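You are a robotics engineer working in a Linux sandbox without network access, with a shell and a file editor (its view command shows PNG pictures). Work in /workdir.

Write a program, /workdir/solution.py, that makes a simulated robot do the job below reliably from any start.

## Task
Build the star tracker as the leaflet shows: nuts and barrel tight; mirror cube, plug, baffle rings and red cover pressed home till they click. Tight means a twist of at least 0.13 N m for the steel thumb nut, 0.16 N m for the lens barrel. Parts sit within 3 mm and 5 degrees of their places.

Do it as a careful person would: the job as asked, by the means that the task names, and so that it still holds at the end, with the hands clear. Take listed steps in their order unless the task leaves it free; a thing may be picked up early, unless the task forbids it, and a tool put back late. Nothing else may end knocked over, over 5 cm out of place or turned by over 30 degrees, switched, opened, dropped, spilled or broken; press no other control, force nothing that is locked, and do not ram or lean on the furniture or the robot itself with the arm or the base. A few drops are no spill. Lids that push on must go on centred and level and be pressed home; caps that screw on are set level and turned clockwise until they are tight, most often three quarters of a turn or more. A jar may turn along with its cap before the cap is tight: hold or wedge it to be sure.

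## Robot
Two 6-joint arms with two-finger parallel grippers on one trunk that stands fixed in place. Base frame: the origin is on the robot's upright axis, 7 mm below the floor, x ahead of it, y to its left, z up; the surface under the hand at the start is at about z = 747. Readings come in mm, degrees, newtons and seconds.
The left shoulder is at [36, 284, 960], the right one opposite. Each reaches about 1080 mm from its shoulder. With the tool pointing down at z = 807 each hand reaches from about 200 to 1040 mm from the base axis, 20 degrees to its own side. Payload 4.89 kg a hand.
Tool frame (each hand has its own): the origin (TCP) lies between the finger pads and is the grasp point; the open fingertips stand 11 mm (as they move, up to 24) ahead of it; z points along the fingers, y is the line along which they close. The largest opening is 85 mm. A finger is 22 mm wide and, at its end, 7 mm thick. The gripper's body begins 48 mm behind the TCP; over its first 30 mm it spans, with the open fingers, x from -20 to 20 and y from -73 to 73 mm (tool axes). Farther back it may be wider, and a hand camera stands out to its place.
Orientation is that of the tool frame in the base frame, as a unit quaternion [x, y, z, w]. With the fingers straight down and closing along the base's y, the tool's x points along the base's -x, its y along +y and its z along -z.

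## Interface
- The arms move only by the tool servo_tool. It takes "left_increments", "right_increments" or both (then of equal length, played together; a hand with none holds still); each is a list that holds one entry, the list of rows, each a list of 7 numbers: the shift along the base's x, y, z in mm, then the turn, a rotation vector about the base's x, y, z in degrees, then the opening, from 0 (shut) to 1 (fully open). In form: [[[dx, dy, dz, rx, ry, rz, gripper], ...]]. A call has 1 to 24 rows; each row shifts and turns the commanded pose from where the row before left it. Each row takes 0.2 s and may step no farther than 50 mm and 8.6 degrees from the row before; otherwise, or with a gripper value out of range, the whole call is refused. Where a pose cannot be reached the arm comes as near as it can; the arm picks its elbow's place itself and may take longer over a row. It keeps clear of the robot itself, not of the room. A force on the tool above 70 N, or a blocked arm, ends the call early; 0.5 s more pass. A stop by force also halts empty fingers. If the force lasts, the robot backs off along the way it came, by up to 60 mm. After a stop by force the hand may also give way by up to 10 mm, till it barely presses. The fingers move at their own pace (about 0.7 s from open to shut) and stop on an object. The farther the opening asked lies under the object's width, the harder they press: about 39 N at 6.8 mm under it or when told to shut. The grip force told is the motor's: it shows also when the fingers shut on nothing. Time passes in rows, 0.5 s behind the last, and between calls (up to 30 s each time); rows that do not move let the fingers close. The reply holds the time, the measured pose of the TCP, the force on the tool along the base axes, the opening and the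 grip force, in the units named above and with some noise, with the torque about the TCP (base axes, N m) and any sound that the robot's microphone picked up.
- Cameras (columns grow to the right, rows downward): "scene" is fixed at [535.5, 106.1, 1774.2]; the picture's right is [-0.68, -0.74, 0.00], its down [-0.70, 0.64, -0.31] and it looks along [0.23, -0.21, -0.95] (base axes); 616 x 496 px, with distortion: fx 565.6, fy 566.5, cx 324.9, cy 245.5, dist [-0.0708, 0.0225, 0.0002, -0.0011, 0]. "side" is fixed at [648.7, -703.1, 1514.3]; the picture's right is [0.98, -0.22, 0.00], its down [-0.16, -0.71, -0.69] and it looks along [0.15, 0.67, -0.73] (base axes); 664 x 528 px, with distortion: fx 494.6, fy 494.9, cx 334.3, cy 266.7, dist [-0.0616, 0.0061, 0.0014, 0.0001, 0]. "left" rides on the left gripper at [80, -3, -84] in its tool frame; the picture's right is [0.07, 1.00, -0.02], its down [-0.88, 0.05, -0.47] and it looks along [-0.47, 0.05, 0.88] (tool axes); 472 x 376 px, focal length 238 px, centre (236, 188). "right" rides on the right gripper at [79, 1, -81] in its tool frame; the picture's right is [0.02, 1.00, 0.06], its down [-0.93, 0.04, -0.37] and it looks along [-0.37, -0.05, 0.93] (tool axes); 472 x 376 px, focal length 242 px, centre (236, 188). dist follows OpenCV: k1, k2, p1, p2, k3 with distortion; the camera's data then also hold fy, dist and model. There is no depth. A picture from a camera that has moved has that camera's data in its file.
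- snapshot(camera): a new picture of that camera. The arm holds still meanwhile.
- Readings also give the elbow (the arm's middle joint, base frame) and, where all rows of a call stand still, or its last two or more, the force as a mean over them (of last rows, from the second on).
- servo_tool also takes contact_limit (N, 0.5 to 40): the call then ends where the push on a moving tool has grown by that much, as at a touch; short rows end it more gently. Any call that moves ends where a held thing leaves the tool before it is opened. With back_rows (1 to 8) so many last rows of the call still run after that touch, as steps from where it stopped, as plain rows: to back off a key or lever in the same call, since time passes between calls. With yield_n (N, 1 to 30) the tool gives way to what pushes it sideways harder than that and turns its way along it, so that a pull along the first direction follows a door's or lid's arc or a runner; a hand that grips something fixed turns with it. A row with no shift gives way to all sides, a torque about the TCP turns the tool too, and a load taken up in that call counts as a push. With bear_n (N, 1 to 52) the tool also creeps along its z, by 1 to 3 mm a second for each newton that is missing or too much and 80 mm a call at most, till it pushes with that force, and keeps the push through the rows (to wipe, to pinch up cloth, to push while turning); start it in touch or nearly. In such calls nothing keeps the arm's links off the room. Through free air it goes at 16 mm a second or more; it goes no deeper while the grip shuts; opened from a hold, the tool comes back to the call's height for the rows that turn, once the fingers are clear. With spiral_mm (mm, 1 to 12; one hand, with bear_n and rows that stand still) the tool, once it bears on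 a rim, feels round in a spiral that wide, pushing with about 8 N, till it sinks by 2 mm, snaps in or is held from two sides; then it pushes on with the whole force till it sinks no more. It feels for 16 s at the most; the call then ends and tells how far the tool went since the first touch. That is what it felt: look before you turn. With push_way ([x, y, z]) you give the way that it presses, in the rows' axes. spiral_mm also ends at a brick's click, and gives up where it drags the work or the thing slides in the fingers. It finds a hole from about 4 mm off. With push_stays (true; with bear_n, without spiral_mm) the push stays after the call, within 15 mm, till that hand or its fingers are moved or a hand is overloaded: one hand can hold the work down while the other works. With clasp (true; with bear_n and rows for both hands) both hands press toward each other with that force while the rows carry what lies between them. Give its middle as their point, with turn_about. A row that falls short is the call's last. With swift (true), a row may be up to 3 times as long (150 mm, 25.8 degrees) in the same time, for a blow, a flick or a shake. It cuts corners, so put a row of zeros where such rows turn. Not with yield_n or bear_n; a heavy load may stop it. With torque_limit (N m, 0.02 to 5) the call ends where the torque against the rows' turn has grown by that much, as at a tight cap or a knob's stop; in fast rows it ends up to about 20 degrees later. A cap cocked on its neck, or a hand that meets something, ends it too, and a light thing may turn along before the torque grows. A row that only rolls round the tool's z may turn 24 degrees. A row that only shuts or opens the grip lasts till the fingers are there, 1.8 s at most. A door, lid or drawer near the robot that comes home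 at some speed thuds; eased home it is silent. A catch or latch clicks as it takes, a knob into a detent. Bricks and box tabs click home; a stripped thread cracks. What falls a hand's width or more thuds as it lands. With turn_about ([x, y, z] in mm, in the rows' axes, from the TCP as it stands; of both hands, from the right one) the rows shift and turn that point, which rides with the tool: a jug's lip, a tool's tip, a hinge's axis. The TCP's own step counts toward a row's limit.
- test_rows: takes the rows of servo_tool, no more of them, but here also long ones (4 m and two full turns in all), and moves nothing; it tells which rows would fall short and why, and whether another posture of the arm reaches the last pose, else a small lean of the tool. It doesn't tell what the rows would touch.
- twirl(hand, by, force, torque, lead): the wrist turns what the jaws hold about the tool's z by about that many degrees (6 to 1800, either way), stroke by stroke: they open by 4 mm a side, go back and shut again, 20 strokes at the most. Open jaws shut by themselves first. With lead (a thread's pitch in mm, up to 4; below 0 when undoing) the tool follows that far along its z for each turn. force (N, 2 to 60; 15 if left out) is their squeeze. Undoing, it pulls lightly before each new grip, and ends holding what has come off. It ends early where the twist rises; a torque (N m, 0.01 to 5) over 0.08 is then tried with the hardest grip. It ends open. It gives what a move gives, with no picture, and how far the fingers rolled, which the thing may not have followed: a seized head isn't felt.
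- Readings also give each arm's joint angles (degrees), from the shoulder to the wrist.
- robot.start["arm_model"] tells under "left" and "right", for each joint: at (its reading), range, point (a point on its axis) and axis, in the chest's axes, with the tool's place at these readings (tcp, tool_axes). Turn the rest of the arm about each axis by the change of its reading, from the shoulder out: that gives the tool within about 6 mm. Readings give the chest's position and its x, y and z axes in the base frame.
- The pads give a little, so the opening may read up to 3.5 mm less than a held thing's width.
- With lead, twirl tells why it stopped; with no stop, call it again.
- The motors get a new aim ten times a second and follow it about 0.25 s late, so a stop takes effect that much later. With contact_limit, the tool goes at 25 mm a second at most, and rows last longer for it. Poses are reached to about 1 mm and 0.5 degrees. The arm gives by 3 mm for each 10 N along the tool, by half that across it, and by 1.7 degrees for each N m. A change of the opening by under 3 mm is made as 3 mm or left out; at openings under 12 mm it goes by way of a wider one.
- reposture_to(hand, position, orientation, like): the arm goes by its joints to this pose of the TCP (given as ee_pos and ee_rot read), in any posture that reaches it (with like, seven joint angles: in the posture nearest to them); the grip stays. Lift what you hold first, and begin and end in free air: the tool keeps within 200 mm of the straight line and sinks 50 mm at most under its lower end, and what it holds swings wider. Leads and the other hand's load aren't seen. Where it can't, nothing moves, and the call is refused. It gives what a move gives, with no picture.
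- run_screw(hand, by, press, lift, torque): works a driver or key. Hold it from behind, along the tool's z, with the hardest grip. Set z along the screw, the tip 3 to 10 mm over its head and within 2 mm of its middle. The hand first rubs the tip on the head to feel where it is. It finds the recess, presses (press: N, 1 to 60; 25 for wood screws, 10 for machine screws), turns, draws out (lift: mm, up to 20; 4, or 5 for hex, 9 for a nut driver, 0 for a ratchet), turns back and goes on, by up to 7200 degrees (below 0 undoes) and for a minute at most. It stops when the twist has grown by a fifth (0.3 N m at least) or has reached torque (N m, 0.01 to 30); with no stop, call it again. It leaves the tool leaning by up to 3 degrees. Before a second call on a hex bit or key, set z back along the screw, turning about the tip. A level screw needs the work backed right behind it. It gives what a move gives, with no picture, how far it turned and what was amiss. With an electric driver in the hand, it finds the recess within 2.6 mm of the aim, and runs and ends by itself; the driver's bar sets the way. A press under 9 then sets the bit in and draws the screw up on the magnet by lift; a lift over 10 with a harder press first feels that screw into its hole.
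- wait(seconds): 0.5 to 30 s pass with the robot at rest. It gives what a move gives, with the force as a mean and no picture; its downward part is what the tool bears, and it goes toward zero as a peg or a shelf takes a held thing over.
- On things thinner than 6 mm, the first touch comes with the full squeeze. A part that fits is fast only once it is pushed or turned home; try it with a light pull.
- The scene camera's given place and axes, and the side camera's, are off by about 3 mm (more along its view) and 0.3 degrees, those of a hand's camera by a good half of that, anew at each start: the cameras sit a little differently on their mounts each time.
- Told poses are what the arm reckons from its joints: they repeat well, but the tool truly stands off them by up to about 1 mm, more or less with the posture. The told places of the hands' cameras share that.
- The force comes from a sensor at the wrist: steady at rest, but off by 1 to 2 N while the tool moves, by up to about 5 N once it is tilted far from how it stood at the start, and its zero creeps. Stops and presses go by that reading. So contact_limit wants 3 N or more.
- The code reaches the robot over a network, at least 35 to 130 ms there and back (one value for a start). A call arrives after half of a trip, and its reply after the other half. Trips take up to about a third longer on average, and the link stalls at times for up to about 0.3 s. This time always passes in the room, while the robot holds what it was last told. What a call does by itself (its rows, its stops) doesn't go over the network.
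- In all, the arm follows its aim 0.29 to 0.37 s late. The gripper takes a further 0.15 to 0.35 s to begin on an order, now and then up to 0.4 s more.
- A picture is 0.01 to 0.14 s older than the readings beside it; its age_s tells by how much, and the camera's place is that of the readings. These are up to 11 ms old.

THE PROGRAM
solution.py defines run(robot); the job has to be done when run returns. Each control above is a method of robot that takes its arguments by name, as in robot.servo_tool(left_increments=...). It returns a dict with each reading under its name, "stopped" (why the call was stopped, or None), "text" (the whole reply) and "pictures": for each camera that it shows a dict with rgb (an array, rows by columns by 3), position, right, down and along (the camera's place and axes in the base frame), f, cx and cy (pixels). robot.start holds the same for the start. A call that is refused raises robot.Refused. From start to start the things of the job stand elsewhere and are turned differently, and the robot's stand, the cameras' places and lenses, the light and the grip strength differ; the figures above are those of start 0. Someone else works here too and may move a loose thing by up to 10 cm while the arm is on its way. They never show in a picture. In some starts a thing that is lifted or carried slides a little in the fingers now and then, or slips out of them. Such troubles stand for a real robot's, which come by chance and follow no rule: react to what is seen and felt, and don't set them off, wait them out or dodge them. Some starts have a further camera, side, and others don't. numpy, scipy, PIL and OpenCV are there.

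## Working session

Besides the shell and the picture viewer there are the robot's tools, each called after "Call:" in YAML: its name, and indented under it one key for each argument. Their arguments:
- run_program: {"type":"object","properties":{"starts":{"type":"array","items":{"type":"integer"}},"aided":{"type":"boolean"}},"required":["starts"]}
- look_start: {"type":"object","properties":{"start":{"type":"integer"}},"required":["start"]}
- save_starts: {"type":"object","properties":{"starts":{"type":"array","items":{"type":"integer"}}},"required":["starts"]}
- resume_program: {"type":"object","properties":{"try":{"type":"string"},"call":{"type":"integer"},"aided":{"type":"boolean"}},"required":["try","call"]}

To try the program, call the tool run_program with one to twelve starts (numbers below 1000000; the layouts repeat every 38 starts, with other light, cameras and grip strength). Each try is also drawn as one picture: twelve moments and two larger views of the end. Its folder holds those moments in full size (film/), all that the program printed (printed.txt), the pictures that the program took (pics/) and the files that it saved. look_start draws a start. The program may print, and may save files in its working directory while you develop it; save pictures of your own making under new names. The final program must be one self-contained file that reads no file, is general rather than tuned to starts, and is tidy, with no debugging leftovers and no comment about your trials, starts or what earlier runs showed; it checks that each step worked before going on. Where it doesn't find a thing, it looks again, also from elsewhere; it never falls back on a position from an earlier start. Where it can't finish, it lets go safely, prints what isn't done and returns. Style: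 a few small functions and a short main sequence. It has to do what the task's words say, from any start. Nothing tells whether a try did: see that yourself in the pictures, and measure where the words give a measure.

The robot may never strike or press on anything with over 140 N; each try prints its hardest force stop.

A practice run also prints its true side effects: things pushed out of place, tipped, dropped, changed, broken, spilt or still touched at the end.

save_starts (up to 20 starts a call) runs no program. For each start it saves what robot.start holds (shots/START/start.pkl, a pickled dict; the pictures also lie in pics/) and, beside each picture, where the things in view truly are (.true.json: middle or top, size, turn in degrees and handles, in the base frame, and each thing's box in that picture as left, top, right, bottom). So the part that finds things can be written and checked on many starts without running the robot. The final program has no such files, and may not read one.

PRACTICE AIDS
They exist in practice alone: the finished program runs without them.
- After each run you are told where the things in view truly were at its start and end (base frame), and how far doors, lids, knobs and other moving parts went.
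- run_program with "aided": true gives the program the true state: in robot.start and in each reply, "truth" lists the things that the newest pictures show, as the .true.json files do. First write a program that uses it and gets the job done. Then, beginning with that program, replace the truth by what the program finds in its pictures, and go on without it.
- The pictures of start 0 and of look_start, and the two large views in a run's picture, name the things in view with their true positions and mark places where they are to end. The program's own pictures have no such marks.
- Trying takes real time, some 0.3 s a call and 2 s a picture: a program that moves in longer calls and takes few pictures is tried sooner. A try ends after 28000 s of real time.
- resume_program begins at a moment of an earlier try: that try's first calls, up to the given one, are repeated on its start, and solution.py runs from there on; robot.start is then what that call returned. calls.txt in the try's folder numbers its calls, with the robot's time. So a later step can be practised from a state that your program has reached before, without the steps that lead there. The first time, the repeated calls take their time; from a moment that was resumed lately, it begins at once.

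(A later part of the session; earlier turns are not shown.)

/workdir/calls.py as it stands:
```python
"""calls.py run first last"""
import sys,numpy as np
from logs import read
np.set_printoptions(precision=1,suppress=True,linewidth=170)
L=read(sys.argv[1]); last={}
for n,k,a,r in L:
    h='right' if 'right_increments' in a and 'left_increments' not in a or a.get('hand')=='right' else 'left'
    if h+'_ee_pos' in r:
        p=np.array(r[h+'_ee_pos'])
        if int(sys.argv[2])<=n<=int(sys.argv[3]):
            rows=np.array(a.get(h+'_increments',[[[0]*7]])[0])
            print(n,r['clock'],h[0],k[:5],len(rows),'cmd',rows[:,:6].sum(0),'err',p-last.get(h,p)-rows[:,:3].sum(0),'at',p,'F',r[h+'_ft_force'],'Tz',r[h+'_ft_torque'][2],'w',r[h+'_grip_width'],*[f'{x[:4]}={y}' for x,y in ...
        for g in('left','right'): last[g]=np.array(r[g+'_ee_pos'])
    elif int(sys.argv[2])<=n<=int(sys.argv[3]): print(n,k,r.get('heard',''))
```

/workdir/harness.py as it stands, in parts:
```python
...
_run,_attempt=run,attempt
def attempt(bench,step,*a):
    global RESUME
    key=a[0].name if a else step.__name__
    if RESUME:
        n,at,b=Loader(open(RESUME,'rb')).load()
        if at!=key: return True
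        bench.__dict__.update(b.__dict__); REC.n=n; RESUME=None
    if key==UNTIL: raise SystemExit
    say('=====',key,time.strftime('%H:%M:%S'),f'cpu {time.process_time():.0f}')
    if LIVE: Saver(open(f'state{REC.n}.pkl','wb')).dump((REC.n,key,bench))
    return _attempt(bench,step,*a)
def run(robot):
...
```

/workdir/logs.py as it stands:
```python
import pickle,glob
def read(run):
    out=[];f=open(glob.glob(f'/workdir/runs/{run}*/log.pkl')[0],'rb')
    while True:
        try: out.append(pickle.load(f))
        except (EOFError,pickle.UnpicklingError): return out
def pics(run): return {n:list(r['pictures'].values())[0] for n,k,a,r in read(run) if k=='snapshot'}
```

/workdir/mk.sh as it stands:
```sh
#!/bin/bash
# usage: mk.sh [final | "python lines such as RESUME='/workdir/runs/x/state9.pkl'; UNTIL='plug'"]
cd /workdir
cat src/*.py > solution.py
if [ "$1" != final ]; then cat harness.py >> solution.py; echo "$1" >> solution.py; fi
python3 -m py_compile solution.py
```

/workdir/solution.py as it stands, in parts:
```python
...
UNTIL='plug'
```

```bash
cd /workdir; cut -c1-200 runs/011*/out.txt
```

```text
[0 0s] ===== set_up 09:18:16 cpu 0
[3 8s] survey     ->  {'housing': '[876.4 -48.6 742. ]/0.0'}
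[3 8s] plan_grasp  housing  -> right c2.1 [876.4 -48.6 779.5] [ 0.  0. -0.] o12 True 
[8 28s] spot  H  [876.4 -48.6 742. ] 30  -> 0.66 [871.5 -46.6 742. ]/1.4 
[8 28s] fit measure_housing [872.5 -47.5 744.5]/1.5 d [ 1.  -0.9  2.5] [0. 0. 0.] sup 0.65 (array([0., 0., 0.]), np.float64(0.9440104280810518))
[8 28s] fit measure_housing [872.5 -47.5 744.5]/1.5 d [0. 0. 0.] [0. 0. 0.] sup 0.58 (array([0., 0., 0.]), np.float64(0.9440104280810518))
[8 28s] plan_grasp  housing  -> right c0.5 [872.5 -47.5 781.9] [0.  0.  1.5] o12 True 
[13 43s] seize  housing right c0.5 [872.5 -47.5 781.9] [0.  0.  1.5] o21 True  -> r[872.6 -47.3 781.6]w52.4 
[13 43s] survey     ->  {'detector board': '[875.8 158.4 748.8]/20.0', 'lens mount': '[881.4 262.8 748.8]/72.0', 'far thumb nut': '[734.8 180.  748.8]/0.0', 'near thumb nut': '[742.8 112.9 748.8]/0.0'
[13 43s] work_place   -> [742.8 -36.  744.5]/180.0 
[19 71s] set_down  r[741.6 -35.8 810.8]w64.9 [742.8 -36.  744.5]   ->  
[22 80s] feel_height  r[743.1 -35.7 807.1]w36.8  ->  
[30 97s] fit calibrate [741.3 -35.3 747.4]/179.8 d [-1.5  0.7  0. ] [ 0.   0.  -0.2] sup 0.38 (array([0., 0., 0.]), np.float64(0.9357142857142857))
[30 97s] fit calibrate [741.6 -35.6 747.4]/179.9 d [ 0.3 -0.3  0. ] [0.  0.  0.1] sup 0.90 (array([-1.1,  1.8, -1. ]), np.float64(0.9357142857142857))
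[41 123s] fit calibrate [742.1 -35.6 747.4]/-179.9 d [0.5 0.  0. ] [0.  0.  0.2] sup 0.49 (array([0., 0., 0.]), np.float64(0.9357142857142857))
[41 123s] fit calibrate [742.3 -35.4 747.4]/-180.0 d [0.2 0.3 0. ] [ 0.   0.  -0.1] sup 0.92 (array([ 0.7,  0. , -2.3]), np.float64(0.9357142857142857))
[41 123s] ===== detector board 09:19:52 cpu 27
[41 123s] plan_grasp  detector board  -> left c0.8 [875.8 158.4 781.9] [  0.   0. -70.] o12 True 
[43 127s] spot  detector board  [875.8 158.4 751.7] 15  -> 0.87 [874.7 156.7 751.7]/21.0 
[43 127s] plan_grasp  detector board  -> left c0.4 [874.7 156.7 781.9] [  0.   0. -69.] o12 True 
[47 133s] seize  detector board left c0.4 [874.7 156.7 781.9] [  0.   0. -69.] o12 True  -> l[874.9 156.7 781.9]w16.8 
[50 138s] fit check_load [741.9 -35.1 809.4]/0.1 d [ 0.1  0.3 -0.4] [-0.6  0.   0. ] sup 0.85 
[50 138s] fit check_housing [742.4 -35.2 747.4]/-180.0 d [0.1 0.2 0. ] [ 0.  0. -0.] sup 0.93 
[53 141s] line_up  l[742.2 -34.7 818.2]w16.8 [-0. -0. -1.]  -> [742.4 -35.1 810.5] 
[55 144s] press l[742.5 -34.7 815.4]w16.8 8  ->  
[56 162s] press l[739.2 -35.6 808.8]w16.8 10 {'spiral_mm': 3} ->  
[61 170s] stand_out  l[738.3 -33.9 831.4]w11.5 detector board  -> -0.07 
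[61 170s] ===== lens mount 09:20:29 cpu 28
[61 170s] plan_grasp  lens mount  -> left c0.8 [880.8 260.6 775.2] [   0.     0.  -108.3] o12 True 
[63 174s] spot  lens mount  [880.8 260.6 751.7] 15  -> 0.90 [881.  260.4 751.7]/71.3 
[63 174s] plan_grasp  lens mount  -> left c0.7 [881.  260.4 775.2] [   0.     0.  -108.7] o12 True 
[67 181s] seize  lens mount left c0.7 [881.  260.4 775.2] [   0.     0.  -108.7] o12 True  -> l[880.7 260.2 775.7]w48.8 
[70 187s] fit check_load [742.9 -34.9 833.1]/179.9 d [ 1.   0.3 -0.7] [ 0.1 -0.1  0.2] sup 0.86 
[70 187s] fit check_housing [739.6 -35.7 747.4]/179.6 d [-2.8 -0.5  0. ] [ 0.   0.  -0.4] sup 0.93 
[73 190s] line_up  l[739.9 -35.6 836.5]w48.8 [-0. -0. -1.]  -> [740.  -35.7 809. ] 
[75 195s] press l[740.3 -36.1 808.8]w48.8 8  ->  
[80 203s] stand_out  l[740.4 -36.  833.6]w38.9 lens mount  -> -0.47 
[80 203s] ===== far thumb nut 09:20:53 cpu 29
[80 203s] plan_grasp  far thumb nut  -> left c0.1 [734.8 180.  786.1] [ 0.  0. -0.] o12 True 
[82 206s] spot  far thumb nut  [734.8 180.  751.7] 15  -> 0.92 [734.5 178.  751.7]/0.0 
[82 206s] plan_grasp  far thumb nut  -> left c0.1 [734.5 178.  786.1] [ 0.  0. -0.] o12 True 
[86 212s] seize  far thumb nut left c0.1 [734.5 178.  786.1] [ 0.  0. -0.] o12 True  -> l[734.3 177.5 785.9]w16.8 
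[89 217s] fit check_load [774.  -35.7 833.7]/-0.3 d [-0.7 -0.  -0.2] [0.  0.8 0. ] sup 0.75 
[89 217s] fit check_housing [739.6 -35.7 747.4]/179.7 d [ 0.  -0.1  0. ] [0.  0.  0.2] sup 0.82 
[92 220s] line_up  l[774.8 -35.  847.3]w16.8 [-0. -0. -1.]  -> [774.8 -35.9 830.4] 
[94 224s] press l[774.5 -35.5 834.4]w16.8 8  ->  
[121 297s] roll l[775.1 -35.8 828.3]w16.8 -315 20 {'torque_limit': 0.1} -> stopped in row 12 (left hand): the torque grew by the amount asked; the commanded pose is now the measured one (-0.12, -51.9)
[125 307s] roll l[775.1 -35.5 828.5]w16.3 -50 3 {'torque_limit': 0.25} -> stopped in row 12 (left hand): the torque grew by the amount asked; the commanded pose is now the measured one (-0.15, -34.4)
[129 312s] roll l[775.  -35.5 828.6]w16.3 -30 3 {'torque_limit': 0.15} -> stopped in row 4 (left hand): the torque grew by the amount asked; the commanded pose is now the measured one (-0.19, -11.0)
[134 320s] stand_out  l[775.1 -35.5 852.1]w11.5 far thumb nut  -> -0.36 
[134 320s] ===== near thumb nut 09:22:47 cpu 29
[134 320s] plan_grasp  near thumb nut  -> left c0.1 [742.8 112.9 786.1] [  0.   0. -15.] o12 True 
[136 323s] spot  far thumb nut  [742.8 112.9 751.7] 15  -> 0.90 [743.2 110.9 751.7]/-0.0 
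[136 323s] plan_grasp  near thumb nut  -> left c0.0 [743.2 110.9 786.1] [  0.   0. -15.] o12 True 
[140 328s] seize  near thumb nut left c0.0 [743.2 110.9 786.1] [  0.   0. -15.] o12 True  -> l[743.  110.7 786.2]w16.8 
[143 332s] fit check_load [704.8 -35.3 833. ]/-0.3 d [0.8 0.2 0.1] [-0.1  0.3 -0. ] sup 0.78 
[143 332s] fit check_housing [739.7 -35.3 747.4]/179.9 d [0.1 0.4 0. ] [0.  0.  0.2] sup 0.75 
[146 336s] line_up  l[704.7 -34.6 846.5]w16.8 [-0. -0. -1.]  -> [704.1 -35.3 830.7] 
[148 339s] press l[703.9 -35.2 834.5]w16.8 8  ->  
[175 412s] roll l[704.2 -35.4 830. ]w16.8 -315 20 {'torque_limit': 0.1} -> stopped in row 13 (left hand): the torque grew by the amount asked; the commanded pose is now the measured one (-0.11, -58.0)
[179 422s] roll l[704.2 -35.6 830. ]w16.3 -50 3 {'torque_limit': 0.25} ->  (0.13, -55.4)
[183 427s] roll l[704.2 -35.7 830. ]w16.3 -30 3 {'torque_limit': 0.15} -> stopped in row 3 (left hand): the torque grew by the amount asked; the commanded pose is now the measured one (-0.18, -27.5)
[188 435s] stand_out  l[704.  -35.7 852.3]w11.5 near thumb nut  -> -0.46 
```

```bash
cd /workdir && python3 calls.py 011 48 61; python3 calls.py 011 87 96;python3 calls.py 011 141 150; python3 - <<'E'
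from logs import read
for n,k,a,r in read('011'):
    if n in(56,179): print(r['text'][:600])
E
```

```text
48 134.6 l servo 3 cmd [ 0.  0. 20.  0.  0. -0.] err [-0.2  0.   0. ] at [874.7 156.7 801.9] F [0.1, 0.3, -0.1] Tz 0.0 w 16.8  
49 137.8 l servo 12 cmd [-132.4 -192.    37.3   -0.2   -0.   -21.1] err [-0.5 -0.2  0.8] at [741.8 -35.5 840. ] F [0.2, 0.7, 0.1] Tz -0.01 w 16.8  
50 snapshot 
51 139.1 l servo 2 cmd [  0.6   0.4 -12.8  -0.2  -0.1  -0.1] err [-0.3  0.5 -0.8] at [742.1 -34.6 826.4] F [0.0, 0.6, 0.3] Tz 0.0 w 16.8  
52 140.1 l servo 1 cmd [ 0.3 -0.5 -4.2  0.1  0.2  0.4] err [ 0.9 -0.1  0.2] at [743.3 -35.2 822.4] F [0.1, 0.4, 0.4] Tz 0.02 w 16.8  
53 141.1 l servo 1 cmd [-0.9  0.1 -4.2 -0.2 -0.1 -0.1] err [-0.2  0.4 -0. ] at [742.2 -34.7 818.2] F [-0.3, 0.4, -0.1] Tz -0.02 w 16.8  
54 142.4 l servo 4 cmd [  0.    0.  -11.7  -0.   -0.   -0. ] err [0.1 0.1 9. ] at [742.3 -34.6 815.5] F [0.0, 0.5, 0.7] Tz -0.01 w 16.8 cont=4.0 stopped in row 3 (left hand): the force on the tool changed  
55 144.2 l servo 5 cmd [0. 0. 0. 0. 0. 0.] err [ 0.2 -0.1 -0.1] at [742.5 -34.7 815.4] F [-2.2, 0.8, 8.7] Tz 0.04 w 16.8 bear=8  
56 161.5 l servo 5 cmd [0. 0. 0. 0. 0. 0.] err [-3.3 -0.9 -6.6] at [739.2 -35.6 808.8] F [1.8, -4.5, 9.1] Tz -0.02 w 16.8 bear=10 spir=3  
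57 163.7 l servo 1 cmd [0. 0. 0. 0. 0. 0.] err [ 0.  -0.1 -0.1] at [739.2 -35.7 808.7] F [-0.1, -0.1, -0.1] Tz -0.01 w 24.8  
58 165.1 l servo 3 cmd [ 0.   0.  21.1 -0.  -0.   0. ] err [-1.   1.8 -4.6] at [738.2 -33.9 825.2] F [0.1, 0.6, 0.2] Tz -0.02 w 24.8  
59 166.5 l servo 1 cmd [0. 0. 0. 0. 0. 0.] err [0. 0. 0.] at [738.2 -33.9 825.2] F [0.1, 0.4, 0.2] Tz -0.03 w 11.5  
60 168.7 l servo 7 cmd [  0.    0.  -12.8   0.   -0.   -0. ] err [ 0.2 -0.1  4.9] at [738.4 -34.  817.3] F [-0.3, 0.5, 1.2] Tz 0.03 w 11.5 cont=4.0 stopped in row 7 (left hand): the force on the tool changed  
61 169.8 l servo 2 cmd [ 0.  0. 15. -0. -0. -0.] err [-0.1  0.1 -0.9] at [738.3 -33.9 831.4] F [0.3, 0.6, -0.1] Tz -0.02 w 11.5  
87 213.8 l servo 3 cmd [ 0.  0. 20.  0. -0.  0.] err [-0.2  0.1 -0.4] at [734.1 177.6 805.5] F [-0.5, 0.5, 0.1] Tz -0.04 w 16.8  
88 217.0 l servo 12 cmd [  40.7 -213.5   62.     0.3   -0.3   -0.7] err [-0.3  0.2  0.6] at [774.5 -35.7 868.1] F [-0.3, 0.5, -0.1] Tz -0.02 w 16.8  
89 snapshot 
90 218.4 l servo 2 cmd [  0.3  -0.2 -12.6  -0.   -0.1   0.1] err [ 0.1 -0.4  0.1] at [774.9 -36.3 855.6] F [-0.3, 0.6, 0.3] Tz 0.02 w 16.8  
91 219.4 l servo 1 cmd [-0.1  0.4 -5.1  0.   0.   0.1] err [ 0.3 -0.5 -0.5] at [775.1 -36.4 850. ] F [0.0, 0.1, 0.3] Tz 0.02 w 16.8  
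92 220.4 l servo 1 cmd [-0.3  0.5 -3.5 -0.  -0.1  0.1] err [-0.   0.9  0.8] at [774.8 -35.  847.3] F [0.6, 0.7, 0.8] Tz 0.0 w 16.8  
93 222.4 l servo 6 cmd [  0.    0.  -15.2  -0.    0.    0. ] err [-0.3 -0.5  2.3] at [774.5 -35.5 834.4] F [-0.5, 0.1, 0.9] Tz 0.01 w 16.8 cont=4.0 stopped in row 6 (left hand): the force on the tool changed  
94 224.2 l servo 5 cmd [0. 0. 0. 0. 0. 0.] err [0. 0. 0.] at [774.5 -35.5 834.4] F [-2.2, 1.2, 7.8] Tz 0.02 w 16.8 bear=8  
95 226.6 l servo 8 cmd [  0.    0.    3.6   0.    0.  -90. ] err [ 0.5  0.5 -3.8] at [775.  -35.  834.2] F [0.6, -0.2, 3.5] Tz 0.02 w 16.8 torq=0.1  
96 227.9 l servo 1 cmd [0. 0. 0. 0. 0. 0.] err [-0.3 -0.5 -0.9] at [774.7 -35.5 833.3] F [0.1, 0.5, 0.7] Tz 0.02 w 25.3  
141 329.5 l servo 3 cmd [ 0.  0. 20. -0.  0.  0.] err [0.1 0.  0.2] at [743.1 110.7 806.4] F [0.7, 0.2, -0.1] Tz -0.03 w 16.8  
142 332.3 l servo 10 cmd [ -39.1 -146.3   61.4   -0.3    0.1   15. ] err [-0.2  0.3 -0.4] at [703.8 -35.3 867.4] F [0.6, 0.4, 0.0] Tz -0.02 w 16.8  
143 snapshot 
144 333.7 l servo 2 cmd [  0.3   0.  -11.6   0.3   0.1   0.3] err [-0.1 -0.2  0.4] at [704.  -35.5 856.2] F [0.0, 0.1, 0.2] Tz 0.01 w 16.8  
145 334.7 l servo 1 cmd [ 0.1  0.2 -5.4 -0.1 -0.3 -0.3] err [ 0.1 -0.2  0.2] at [704.2 -35.5 851. ] F [0.2, 0.6, 0.4] Tz -0.01 w 16.8  
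146 335.7 l servo 1 cmd [-0.1  0.2 -4.2 -0.5  0.1  0.3] err [ 0.6  0.7 -0.3] at [704.7 -34.6 846.5] F [0.4, 0.5, 0.1] Tz 0.03 w 16.8  
147 337.6 l servo 5 cmd [  0.    0.  -14.1  -0.   -0.   -0. ] err [-0.8 -0.6  2.1] at [703.9 -35.2 834.5] F [-0.1, -0.2, 1.0] Tz -0.04 w 16.8 cont=4.0 stopped in row 5 (left hand): the force on the tool changed  
148 339.4 l servo 5 cmd [0. 0. 0. 0. 0. 0.] err [0. 0. 0.] at [703.9 -35.2 834.5] F [-1.1, 0.5, 6.6] Tz -0.02 w 16.8 bear=8  
149 342.6 l servo 8 cmd [  0.    0.    3.6   0.    0.  -90. ] err [ 0.2  0.  -3.8] at [704.1 -35.2 834.3] F [0.6, 0.5, 0.7] Tz 0.03 w 16.8 torq=0.1  
150 344.0 l servo 1 cmd [0. 0. 0. 0. 0. 0.] err [0. 0. 0.] at [704.1 -35.2 834.3] F [0.6, 0.2, 0.6] Tz 0.01 w 25.5  
clock: 161.5
left_ee_pos: [739.2, -35.6, 808.8]
left_ee_rot: [0.705, 0.709, -0.002, 0.01]
left_ft_force: [1.8, -4.5, 9.1]
left_mean force: [-0.22, -0.17, 7.9]
left_ft_torque: [0.01, 0.14, -0.02]
left_grip_width: 16.8
left_gripper_force: 39.3
left_joint angles: [24.2, 54.1, 0.0, 60.0, 115.0, 89.4, -65.4]
left_elbow: [370.9, 271.8, 1208.9]
right_ee_pos: [449.3, -549.9, 1000.3]
right_ee_rot: [0.001, 1.0, -0.002, -0.001]
right_ft_force: [0.0, -0.6, -0.1]
right_mean force: [-0.16, -0.43, -0.34]
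right_ft_torque: [0.09, 0.0, -0.01]
right_grip_width: 85.1
right_gripper_force: 0.0
right_joint angles: [
clock: 422.1
left_ee_pos: [704.2, -35.6, 830.0]
left_ee_rot: [0.648, 0.761, 0.0, -0.001]
left_ft_force: [0.1, 0.2, 0.6]
left_ft_torque: [-0.02, 0.1, 0.13]
left_grip_width: 16.3
left_gripper_force: 38.9
left_joint angles: [25.5, 49.3, 0.0, 65.5, 114.7, 90.0, -55.4]
left_elbow: [347.9, 275.1, 1236.9]
right_ee_pos: [449.5, -549.9, 1000.3]
right_ee_rot: [0.001, 1.0, -0.002, -0.001]
right_ft_force: [-0.2, -0.3, 0.3]
right_ft_torque: [0.06, -0.04, 0.0]
right_grip_width: 85.1
right_gripper_force: 0.1
right_joint angles: [-37.4, -10.8, 0.0, 121.0, 110.2, 90.2, -37.3]
right_elbow: [1.1, -366.0, 1377.9]
```

```bash
cd /workdir && cat > cmd.py <<'E'
"""measured minus commanded pose"""
import sys,numpy as np
from logs import read
from scipy.spatial.transform import Rotation as R
np.set_printoptions(precision=1,suppress=True,linewidth=170)
L=read(sys.argv[1]); h=sys.argv[2]
p=np.array(L[0][3][h+'_ee_pos']); q=R.from_quat(L[0][3][h+'_ee_rot'])
for n,k,a,r in L:
    if h+'_increments' not in a: continue
    rows=np.array(a[h+'_increments'][0])
    for w in rows: p=p+w[:3]; q=R.from_rotvec(w[3:6],degrees=True)*q
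    m=np.array(r[h+'_ee_pos']); mq=R.from_quat(r[h+'_ee_rot'])
    if int(sys.argv[3])<=n<=int(sys.argv[4]): print(n,len(rows),rows[:,[0,1,2,5]].sum(0),'  e',m-p,(mq*q.inv()).as_rotvec(degrees=True),'STOP' if r['stopped'] else '',a.get('bear_n',''))
    if r['stopped']: p,q=m,mq
E
python3 cmd.py 011 left 31 54; python3 cmd.py 011 left 61 74;  python3 cmd.py 011 left 80 93; python3 - <<'E'
from logs import read
for n,k,a,r in read('011'):
    if n in(54,56): print(r['text'].split('chest axes')[1][50:], r['stopped'], [k for k in r if 'left' not in k and 'right' not in k])
E
```

```text
33 24 [ 278.6 -560.1 -154.9   91.5]   e [ 1.  -1.2  0.1] [ 0.1 -0.2  0.1]  
34 3 [ 12.7 -25.5   7.2   4.2]   e [ 0.7 -1.2  0.2] [ 0.  -0.1  0.2]  
36 15 [ -0.4   1.1  44.9 -80.2]   e [ 1.4 -1.1 -0.5] [ 0.1  0.2 -0.1]  
38 15 [ -0.7  -0.  -44.3 -79.8]   e [ 0.8 -0.8 -0.2] [ 0.1  0.  -0.1]  
40 15 [  0.7  -0.3  24.7 -79.9]   e [ 1.6 -0.5 -0.8] [ 0.1  0.  -0. ]  
42 15 [133.4 193.8 -53.   74.3]   e [ 1.1 -0.6  0.4] [0.3 0.1 0. ]  
44 2 [ -0.6  -1.6 -18.3   0.9]   e [ 1.2 -0.5 -0.2] [-0.3  0.1  0.1]  
45 1 [ -0.1  -0.1 -11.4  -0. ]   e [ 1.4 -0.8 -0.1] [-0.1  0.1  0.1]  
46 4 [ -0.2   0.3 -13.   -0. ]   e [ 1.5 -0.8 -0.2] [-0.1  0.1  0.2]  
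47 1 [0. 0. 0. 0.]   e [ 1.6 -0.8 -0. ] [-0.1  0.1  0.2]  
48 3 [ 0.  0. 20. -0.]   e [ 1.4 -0.8 -0. ] [-0.1  0.1  0.2]  
49 12 [-132.4 -192.    37.3  -21.1]   e [ 0.9 -1.   0.7] [0.1 0.2 0.3]  
51 2 [  0.6   0.4 -12.8  -0.1]   e [ 0.6 -0.4 -0.1] [ 0.1 -0.  -0.2]  
52 1 [ 0.3 -0.5 -4.2  0.4]   e [ 1.5 -0.5  0.1] [ 0.3  0.  -0.1]  
53 1 [-0.9  0.1 -4.2 -0.1]   e [ 1.3 -0.   0.1] [-0.2  0.2  0.1]  
54 4 [  0.    0.  -11.7  -0. ]   e [1.4 0.1 9.1] [0.1 0.1 0. ] STOP 
61 2 [ 0.  0. 15. -0.]   e [-0.1  0.1 -0.9] [-0.1 -0.1  0. ]  
62 15 [142.5 294.5 -14.2 -18.1]   e [ 0.6  0.9 -0.6] [0.2 0.3 0.6]  
64 1 [-0.5 -1.  -5.3 -1. ]   e [ 0.3  0.8 -0.6] [0.1 0.2 0.5]  
65 1 [  0.3   0.  -12.1   0.1]   e [ 0.   0.6 -0.6] [-0.   0.3  0.3]  
66 7 [  0.2   0.2 -25.    0. ]   e [-0.3  0.3 -0.1] [-0.   0.3  0.3]  
67 1 [0. 0. 0. 0.]   e [-0.3  0.3 -0.1] [-0.   0.3  0.3]  
68 3 [ 0.  0. 20.  0.]   e [-0.2  0.3 -0.8] [-0.   0.3  0.3]  
69 18 [-138.  -295.4   62.3  108.8]   e [-0.6  0.3 -0.4] [-0.1 -0.  -0. ]  
71 2 [ -2.4  -0.5 -12.5  -0.1]   e [-0.5  0.2 -0. ] [-0.   0.1  0.1]  
72 1 [-0.1  0.1 -5.4 -0.1]   e [-0.7  0.4 -0.5] [-0.2 -0.1  0.2]  
73 1 [ 0.2 -0.3 -3.6 -0.1]   e [-0.7  0.5 -0.3] [-0.1 -0.   0.2]  
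74 11 [  0.    0.  -31.5  -0. ]   e [-0.4  0.3  3.6] [-0.1 -0.   0.2] STOP 
80 2 [ 0.  0. 15.  0.]   e [0.2 0.  0.5] [-0.  0. -0.]  
81 12 [ -5.6 216.   -5.5   0.3]   e [-0.5 -0.2  0.3] [ 0.1  0.  -0.3]  
83 2 [  0.4  -1.8 -16.6   0.3]   e [-0.3  0.   0.2] [ 0.2  0.  -0.1]  
84 1 [ -0.2  -0.2 -11.9  -0.2]   e [0.4 0.4 0.6] [-0.1  0.3  0.1]  
85 4 [ -0.6  -0.3 -13.6   0. ]   e [ 0.3 -0.1  0.4] [-0.1  0.3  0.1]  
86 1 [0. 0. 0. 0.]   e [ 0.2 -0.1  0.4] [-0.1  0.3  0.1]  
87 3 [ 0.  0. 20.  0.]   e [0. 0. 0.] [-0.1  0.3  0.1]  
88 12 [  40.7 -213.5   62.    -0.7]   e [-0.2  0.2  0.6] [-0.1  0.5  0.2]  
90 2 [  0.3  -0.2 -12.6   0.1]   e [-0.1 -0.2  0.6] [-0.1  0.5  0.1]  
91 1 [-0.1  0.4 -5.1  0.1]   e [ 0.2 -0.7  0.1] [-0.1  0.6  0. ]  
92 1 [-0.3  0.5 -3.5  0.1]   e [0.2 0.2 0.9] [ 0.  -0.1 -0.1]  
93 6 [  0.    0.  -15.2   0. ]   e [-0.1 -0.3  3.2] [-0.1 -0.  -0.1] STOP 
0]]
stopped in row 3 (left hand): the force on the tool changed by as much as was asked; the commanded pose now lies on the row's line, as far along as the tool got stopped in row 3 (left hand): the force on the tool changed by as much as was asked; the commanded pose now lies on the row's line, as far along as the tool got ['stopped', 'text', 'clock', 'chest position', 'chest axes', 'pictures']
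2, -0.0001, 1.0]] None ['stopped', 'text', 'clock', 'chest position', 'chest axes', 'pictures']
```

```bash
cd /workdir && python3 - <<'E'
s=open('harness.py').read()
s=s.replace("    if key==UNTIL: raise SystemExit\n","").replace("    return _attempt(bench,step,*a)","    if key==UNTIL: raise SystemExit\n    return _attempt(bench,step,*a)")
open('harness.py','w').write(s)
E
./mk.sh ""
```

```text
(no output)
```

Call:
run_program:
  starts: [0,5,18]

```text
start 0: the program ran to its end; ended at 927 s after 440 calls; force stops 0; side effects: none; picture: runs/012_start0/film.png
truly, at the start (base frame, mm): tracker housing middle [873.0, -48.0, 778.0], turned 2.0 degrees; detector board middle [875.0, 157.0, 758.0], turned -159.0 degrees; lens mount middle [881.0, 260.0, 761.0], turned -109.0 degrees; purple lens cell middle [796.0, 279.0, 759.0], turned 7.0 degrees; green lens cell middle [820.0, 186.0, 759.0], turned -91.0 degrees; blue lens cell middle [790.0, 110.0, 759.0], turned -172.0 degrees; red lens cell middle [837.0, 322.0, 759.0], turned -151.0 degrees; steel thumb nut middle [743.0, 111.0, 760.0], turned -76.0 degrees; steel thumb nut middle [735.0, 177.0, 760.0], turned 23.0 degrees; lens barrel middle [770.0, -237.0, 780.0], turned -139.0 degrees; smallest baffle ring middle [901.0, -386.0, 762.0], turned 124.0 degrees; small baffle ring middle [773.0, -338.0, 762.0], turned 128.0 degrees; large baffle ring middle [806.0, -403.0, 762.0], turned -160.0 degrees; largest baffle ring middle [890.0, -322.0, 762.0], turned -169.0 degrees; baffle cover middle [880.0, -233.0, 759.0], turned -96.0 degrees; mirror cube middle [746.0, 246.0, 760.0], turned 170.0 degrees
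truly, at the end (base frame, mm): tracker housing middle [744.0, -38.0, 778.0], turned 174.0 degrees; detector board middle [744.0, -38.0, 787.0], turned 174.0 degrees; lens mount middle [745.0, -38.0, 794.0], turned -6.0 degrees; purple lens cell middle [745.0, -39.0, 806.0], turned 2.0 degrees; green lens cell middle [745.0, -39.0, 817.0], turned -97.0 degrees; blue lens cell middle [745.0, -39.0, 827.0], turned -88.0 degrees; red lens cell middle [745.0, -39.0, 837.0], turned -157.0 degrees; steel thumb nut middle [709.0, -35.0, 805.0], turned -158.0 degrees; steel thumb nut middle [780.0, -42.0, 805.0], turned -76.0 degrees; lens barrel middle [745.0, -38.0, 825.0], turned 169.0 degrees; smallest baffle ring middle [745.0, -38.0, 859.0], turned 72.0 degrees; small baffle ring middle [773.0, -338.0, 762.0], turned 128.0 degrees; large baffle ring middle [806.0, -403.0, 762.0], turned -160.0 degrees; largest baffle ring middle [890.0, -322.0, 762.0], turned -169.0 degrees; baffle cover middle [880.0, -233.0, 759.0], turned -96.0 degrees; mirror cube middle [808.0, -45.0, 784.0], turned 174.0 degrees
Trying again: the plug slid in the fingers
Trying again: the mirror cube did not go in
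Trying again: the right arm fell short: stopped in row 2 (right hand): the held thing left the tool; the commanded pose is now the measured one
Trying again: the smallest baffle ring is out of reach
Trying again: the smallest baffle ring is not where it seemed to be
Trying again: the smallest baffle ring is out of reach
Trying again: the smallest baffle ring is out of reach
Trying again: the smallest baffle ring is not where it seemed to be
Not done: smallest baffle ring, small baffle ring, large baffle ring, largest baffle ring, red cover

start 5: the program ran to its end; ended at 904 s after 466 calls; force stops 0; side effects: none; picture: runs/012_start5/film.png
truly, at the start (base frame, mm): tracker housing middle [841.0, 15.0, 770.0], turned 73.0 degrees; detector board middle [846.0, 215.0, 749.0], turned 0.0 degrees; lens mount middle [882.0, 377.0, 751.0], turned -131.0 degrees; purple lens cell middle [739.0, 233.0, 750.0], turned -94.0 degrees; green lens cell middle [775.0, 380.0, 750.0], turned 151.0 degrees; blue lens cell middle [744.0, 307.0, 750.0], turned 121.0 degrees; red lens cell middle [797.0, 429.0, 750.0], turned 111.0 degrees; steel thumb nut middle [647.0, 273.0, 751.0], turned 81.0 degrees; steel thumb nut middle [669.0, 328.0, 751.0], turned -127.0 degrees; lens barrel middle [805.0, -174.0, 772.0], turned 23.0 degrees; smallest baffle ring middle [803.0, -281.0, 752.0], turned -97.0 degrees; small baffle ring middle [981.0, -288.0, 752.0], turned 134.0 degrees; large baffle ring middle [903.0, -143.0, 752.0], turned 163.0 degrees; largest baffle ring middle [931.0, -235.0, 752.0], turned -87.0 degrees; baffle cover middle [855.0, -339.0, 750.0], turned -20.0 degrees; mirror cube middle [704.0, 368.0, 751.0], turned -160.0 degrees
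truly, at the end (base frame, mm): tracker housing middle [763.0, -23.0, 770.0], turned 178.0 degrees; detector board middle [763.0, -23.0, 779.0], turned -2.0 degrees; lens mount middle [764.0, -23.0, 787.0], turned 178.0 degrees; purple lens cell middle [764.0, -23.0, 800.0], turned -170.0 degrees; green lens cell middle [764.0, -23.0, 810.0], turned 133.0 degrees; blue lens cell middle [763.0, -23.0, 821.0], turned 121.0 degrees; red lens cell middle [763.0, -23.0, 832.0], turned 64.0 degrees; steel thumb nut middle [801.0, -24.0, 798.0], turned -52.0 degrees; steel thumb nut middle [726.0, -22.0, 798.0], turned 101.0 degrees; lens barrel middle [764.0, -23.0, 820.0], turned -42.0 degrees; smallest baffle ring middle [764.0, -23.0, 855.0], turned -99.0 degrees; small baffle ring middle [764.0, -23.0, 871.0], turned 131.0 degrees; large baffle ring middle [903.0, -143.0, 752.0], turned 163.0 degrees; largest baffle ring middle [931.0, -235.0, 752.0], turned -87.0 degrees; baffle cover middle [855.0, -339.0, 750.0], turned -20.0 degrees; mirror cube middle [830.0, -25.0, 776.0], turned -92.0 degrees
Trying again: the plug slid in the fingers
Trying again: the right arm fell short: stopped in row 3 (right hand): the held thing left the tool; the commanded pose is now the measured one
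Trying again: the small baffle ring is not where it seemed to be
Trying again: the small baffle ring is out of reach
Trying again: the small baffle ring is not where it seemed to be
Trying again: the small baffle ring is out of reach
Trying again: the small baffle ring is out of reach
Not done: small baffle ring, large baffle ring, largest baffle ring, red cover

start 18: the program ran to its end; ended at 257 s after 88 calls; force stops 0; side effects: none; picture: runs/012_start18/film.png
truly, at the start (base frame, mm): tracker housing middle [935.0, -280.0, 764.0], turned 47.0 degrees; detector board middle [1023.0, -4.0, 743.0], turned -50.0 degrees; lens mount middle [976.0, 118.0, 746.0], turned -77.0 degrees; purple lens cell middle [908.0, 169.0, 744.0], turned -96.0 degrees; green lens cell middle [892.0, 91.0, 744.0], turned 128.0 degrees; blue lens cell middle [937.0, -25.0, 744.0], turned 160.0 degrees; red lens cell middle [927.0, 38.0, 744.0], turned 44.0 degrees; steel thumb nut middle [849.0, -67.0, 745.0], turned 174.0 degrees; steel thumb nut middle [864.0, 18.0, 745.0], turned 51.0 degrees; lens barrel middle [751.0, -468.0, 765.0], turned -27.0 degrees; smallest baffle ring middle [884.0, -650.0, 746.0], turned -60.0 degrees; small baffle ring middle [779.0, -543.0, 746.0], turned 0.0 degrees; large baffle ring middle [773.0, -619.0, 746.0], turned 33.0 degrees; largest baffle ring middle [858.0, -454.0, 746.0], turned -64.0 degrees; baffle cover middle [871.0, -529.0, 744.0], turned -170.0 degrees; mirror cube middle [813.0, 73.0, 745.0], turned 108.0 degrees
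truly, at the end (base frame, mm): tracker housing middle [925.0, -274.0, 764.0], turned 47.0 degrees; detector board middle [1023.0, -4.0, 743.0], turned -50.0 degrees; lens mount middle [976.0, 118.0, 746.0], turned -77.0 degrees; purple lens cell middle [908.0, 169.0, 744.0], turned -96.0 degrees; green lens cell middle [892.0, 91.0, 744.0], turned 128.0 degrees; blue lens cell middle [937.0, -25.0, 744.0], turned 160.0 degrees; red lens cell middle [927.0, 38.0, 744.0], turned 44.0 degrees; steel thumb nut middle [849.0, -67.0, 745.0], turned 174.0 degrees; steel thumb nut middle [864.0, 18.0, 745.0], turned 51.0 degrees; lens barrel middle [751.0, -468.0, 765.0], turned -27.0 degrees; smallest baffle ring middle [884.0, -650.0, 746.0], turned -60.0 degrees; small baffle ring middle [779.0, -543.0, 746.0], turned 0.0 degrees; large baffle ring middle [773.0, -619.0, 746.0], turned 33.0 degrees; largest baffle ring middle [858.0, -454.0, 746.0], turned -64.0 degrees; baffle cover middle [871.0, -529.0, 744.0], turned -170.0 degrees; mirror cube middle [813.0, 73.0, 745.0], turned 108.0 degrees
Trying again: the fingers missed the housing
Trying again: the fingers missed the housing
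Trying again: the fingers missed the housing
Trying again: the fingers missed the housing
Trying again: the fingers missed the housing
Trying again: the fingers missed the housing
Not done: detector board, lens mount, far thumb nut, near thumb nut, plug, mirror cube, purple lens cell, green lens cell, blue lens cell, red lens ce
```

```bash
cd /workdir; for r in runs/012*; do grep ===== $r/out.txt | sed -n '1p;$p'; done; sed -n '/===== plug/,$p' runs/012_start0/out.txt | grep -v "plan_grasp\|seize\|spot" | cut -c1-170 | sed 's/stopped in row/STOP/; s/(.* hand): the torque grew.*measured one//' | head -62
```

```text
[0 0s] ===== set_up 09:27:06 cpu 0
[438 919s] ===== park 09:42:34 cpu 39
[0 0s] ===== set_up 09:27:12 cpu 0
[87 252s] ===== park 09:30:30 cpu 66
[0 0s] ===== set_up 09:27:12 cpu 0
[466 904s] ===== park 09:42:07 cpu 39
[188 429s] ===== plug 09:33:05 cpu 29
[199 452s] fit check_load [716.4  31.2 774.4]/-90.5 d [ 0.2  3.2 -0.4] [ 0.4  0.  -0.1] sup 0.76 
Trying again: the plug slid in the fingers
[204 460s] set_down  l[721.6  51.7 803.7]w26.9 [721.2  50.4 747.3]   ->  
[213 472s] fit check_load [717.4  27.  774.6]/-90.9 d [ 0.  -0.3  0.1] [-1.4  0.   0. ] sup 0.39 
[213 472s] fit check_housing [738.7 -33.  747.3]/179.3 d [-0.5  0.9  0. ] [ 0.   0.  -0.1] sup 0.93 
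[216 476s] line_up  l[716.3  21.3 787.5]w14.7 [-0. -1.  0.]  -> [716.5  10.8 788.1] 
[221 490s] press l[717.1  11.8 787.7]w14.7 8 [-0. -1.  0.]  ->  
[222 492s] press l[716.9   8.4 788.2]w14.7 16 [-0. -1.  0.]  ->  
[223 493s] HEARD snap
[223 493s] press l[717.3   0.9 788.4]w14.7 25 [-0. -1.  0.]  ->  
[228 504s] ===== mirror cube 09:34:17 cpu 30
[237 519s] fit check_load [802.9 -34.7 807.1]/88.9 d [ 0.2 -0.  -0.1] [-0.  -0.6  0. ] sup 0.85 
[237 519s] fit check_housing [739.2 -32.1 747.3]/179.5 d [0.5 0.9 0. ] [0.  0.  0.2] sup 0.20 
[239 524s] fit check_load [810.7 -41.7 805.8]/90.6 d [ 0.5  0.  -0.1] [-0.   0.5 -0. ] sup 1.00 
[239 524s] fit check_housing [746.1 -43.4 747.3]/-179.4 d [-0.6 -0.4  0. ] [0.  0.  0.1] sup 0.56 
[242 527s] line_up  l[810.3 -43.  819.7]w16.8 [-0. -0. -1.]  -> [810.  -42.7 808.9] 
[244 530s] press l[810.2 -43.  816.6]w16.8 8  ->  
[245 547s] press l[809.5 -40.4 815.4]w16.8 20 {'spiral_mm': 3} ->  
Trying again: the mirror cube did not go in
[250 558s] set_down  l[743.1  52.2 809.3]w28.8 [742.8  50.4 747.3]   ->  
[259 571s] fit check_load [810.1 -42.7 806.9]/90.6 d [ 0.3  0.  -0.1] [ 0.   0.9 -0. ] sup 1.00 
[259 571s] fit check_housing [745.8 -43.3 747.3]/-179.4 d [-0.3  0.1  0. ] [0. 0. 0.] sup 0.56 
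[262 575s] line_up  l[809.1 -42.  818.8]w16.8 [-0. -0. -1.]  -> [809.8 -42.6 808.6] 
[264 578s] press l[809.3 -42.  815.9]w16.8 8  ->  
[265 587s] HEARD snap
[265 587s] press l[803.7 -42.8 807.5]w16.8 20 {'spiral_mm': 3} ->  
[270 594s] stand_out  l[803.6 -42.8 831.2]w11.5 mirror cube  -> -0.04 
[270 594s] ===== purple lens cell 09:35:50 cpu 34
[279 611s] fit check_load [746.4 -43.1 827.7]/0.5 d [ 0.1  0.2 -0.1] [-0.1  1.3 -0. ] sup 0.88 
[279 611s] fit check_housing [745.2 -43.4 747.3]/-179.7 d [-0.6 -0.   0. ] [ 0.   0.  -0.3] sup 0.49 
[282 614s] line_up  l[744.3 -42.9 837.5]w33.6 [-0. -0. -1.]  -> [744.6 -43.4 828.7] 
[284 617s] press l[744.3 -43.1 833.8]w33.6 8  ->  
[285 634s] press l[744.8 -38.9 828.2]w33.1 10 {'spiral_mm': 3} ->  
[290 642s] stand_out  l[745.6 -36.6 851.9]w23.7 purple lens cell  -> 0.26 
[290 642s] ===== green lens cell 09:36:49 cpu 34
[299 657s] fit check_load [745.3 -43.5 838.5]/0.3 d [-0.1  0.3 -0.2] [-0.1  1.2  0. ] sup 0.84 
[299 657s] fit check_housing [745.  -39.  747.3]/-180.0 d [-0.2  4.3  0. ] [ 0.   0.  -0.3] sup 0.80 
[302 661s] line_up  l[745.5 -38.7 846.4]w33.6 [-0. -0. -1.]  -> [745.1 -39.  838. ] 
[304 664s] press l[745.5 -38.8 838.3]w33.6 8  ->  
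[309 672s] stand_out  l[745.6 -38.5 862.6]w23.7 green lens cell  -> 0.27 
[309 672s] ===== blue lens cell 09:37:15 cpu 35
[318 687s] fit check_load [745.3 -38.6 847.8]/-0.1 d [ 0.1  0.4 -0.3] [-0.1  0.6  0. ] sup 0.82 
[318 687s] fit check_housing [744.8 -39.1 747.3]/-179.8 d [-0.2 -0.1  0. ] [0.  0.  0.2] sup 0.82 
[321 690s] line_up  l[746.2 -38.6 857.2]w33.1 [-0. -0. -1.]  -> [745.2 -39.1 848.6] 
[323 694s] press l[746.1 -38.8 848.9]w33.1 8  ->  
[328 702s] stand_out  l[746.2 -38.8 872.3]w23.7 blue lens cell  -> 0.24 
[328 702s] ===== red lens cell 09:37:48 cpu 35
[337 719s] fit check_load [744.7 -38.3 858.3]/0.2 d [ 0.4  0.3 -0.3] [-0.1  0.7 -0. ] sup 0.90 
[337 719s] fit check_housing [745.  -38.9 747.3]/-179.8 d [0.3 0.2 0. ] [0.  0.  0.1] sup 0.74 
[340 722s] line_up  l[745.7 -38.8 867.7]w33.6 [-0. -0. -1.]  -> [745.7 -38.9 859.1] 
[342 726s] press l[746.2 -38.7 859.4]w33.6 8  ->  
[347 734s] stand_out  l[746.1 -38.9 883.4]w23.7 red lens cell  -> 0.18 
[347 734s] ===== lens barrel 09:38:19 cpu 35
[358 758s] fit check_load [746.  -39.  867.1]/0.0 d [ 0.5 -0.1 -0.6] [-0.4  0.7  0. ] sup 0.72 
[358 758s] fit check_housing [744.3 -39.2 747.3]/179.7 d [-0.7 -0.3  0. ] [ 0.   0.  -0.5] sup 0.69 
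[361 762s] line_up  r[744.8 -39.2 908.9]w42.1 [-0. -0. -1.]  -> [744.5 -39.2 857.8] 
[363 768s] press r[744.5 -40.  860.6]w42.1 8  ->  
[382 824s] roll r[744.  -38.5 857.5]w42.1 -315 20 {'torque_limit': 0.1} -> STOP 6 (right hand): the torque grew by the amount asked; the commanded pose is now t
[386 832s] roll r[744.  -38.5 857.5]w42.1 -50 3 {'torque_limit': 0.28} -> STOP 6 (right hand): the torque grew by the amount asked; the commanded pose is now th
[390 838s] roll r[744.1 -38.6 857.5]w42.1 -30 3 {'torque_limit': 0.18} -> STOP 2 (right hand): the torque grew by the amount asked; the commanded pose is now th
[395 846s] stand_out  r[744.2 -38.8 892.2]w32.4 lens barrel  -> -0.36 
```

```bash
cd /workdir && head -10 runs/012_start18/out.txt | cut -c1-170; python3 calls.py 012_start18 8 16
```

```text
[0 0s] ===== set_up 09:27:12 cpu 0
[3 7s] survey     ->  {'housing': '[ 936.8 -278.4  742. ]/48.0'}
[3 7s] plan_grasp  housing  -> right c2.6 [ 936.8 -278.4  779.5] [ 0.  0. 48.] o12 True 
[7 26s] spot  H  [ 936.8 -278.4  742. ] 30  -> 0.48 [ 935.1 -275.6  742. ]/48.3 
[7 26s] fit measure_housing [ 933.2 -280.5  745.4]/47.2 d [-1.9 -4.8  3.4] [ 0.   0.  -1.2] sup 0.58 (array([0., 0., 0.]), np.float64(0.8841644452410319))
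[7 26s] fit measure_housing [ 933.2 -280.5  745.4]/47.2 d [0. 0. 0.] [0. 0. 0.] sup 0.46 (array([0., 0., 0.]), np.float64(0.8841644452410319))
[7 26s] plan_grasp  housing  -> right c0.4 [ 933.2 -280.5  782.4] [ 0.   0.  47.2] o12 True 
Trying again: the fingers missed the housing
[17 48s] survey     ->  {'housing': '[ 931.8 -280.2  745.4]/48.0'}
[17 48s] plan_grasp  housing  -> right c2.6 [ 931.8 -280.2  782.4] [ 0.  0. 48.] o12 True 
8 30.9 r servo 6 cmd [ -3.8  -2.5 -28.    0.    0.  -13.2] err [-0.1 -0.1 -0.1] at [ 933.1 -280.6  824.3] F [0.0, 0.2, 0.9] Tz 0.02 w 85.1  
9 32.5 r servo 1 cmd [ 0.1  0.1  0.1  0.  -0.1  0.3] err [-0.1 -0.  -0.1] at [ 933.1 -280.5  824.3] F [0.2, 0.0, 1.0] Tz 0.02 w 74.2  
10 33.5 r servo 1 cmd [ 0.1  0.   0.1 -0.1 -0.2 -0.2] err [-0.1 -0.   0.2] at [ 933.1 -280.5  824.6] F [-0.3, 0.4, 0.9] Tz 0.02 w 73.9  
11 36.5 r servo 11 cmd [  0.1   0.  -42.2  -0.   -0.    0. ] err [-0.6 -0.   0.2] at [ 932.6 -280.5  782.6] F [-0.5, -0.4, 0.3] Tz 0.02 w 74.2 cont=5  
12 38.7 r servo 1 cmd [0. 0. 0. 0. 0. 0.] err [-0.4 -0.3  0.3] at [ 932.2 -280.8  782.9] F [-1.1, 1.1, 0.7] Tz -0.06 w 53.1  
13 39.6 r servo 1 cmd [0. 0. 0. 0. 0. 0.] err [ 0.3 -0.2  0. ] at [ 932.5 -281.   782.9] F [-1.0, 1.4, 0.6] Tz -0.04 w 53.1  
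14 41.0 r servo 1 cmd [0. 0. 0. 0. 0. 0.] err [-0.1  0.1 -0.1] at [ 932.4 -280.9  782.8] F [-0.3, -0.2, 0.0] Tz 0.02 w 60.8  
15 42.6 r servo 4 cmd [ 0.  0. 30.  0. -0. -0.] err [0.3 0.  0.2] at [ 932.7 -280.9  813. ] F [-0.7, -0.5, -0.4] Tz 0.0 w 60.8  
16 48.1 r servo 24 cmd [-482.7 -269.1  187.     0.2    0.3  -47. ] err [ 0.4 -0.4 -0.3] at [ 450.4 -550.4  999.7] F [0.3, 0.4, -0.1] Tz 0.0 w 60.8  
```

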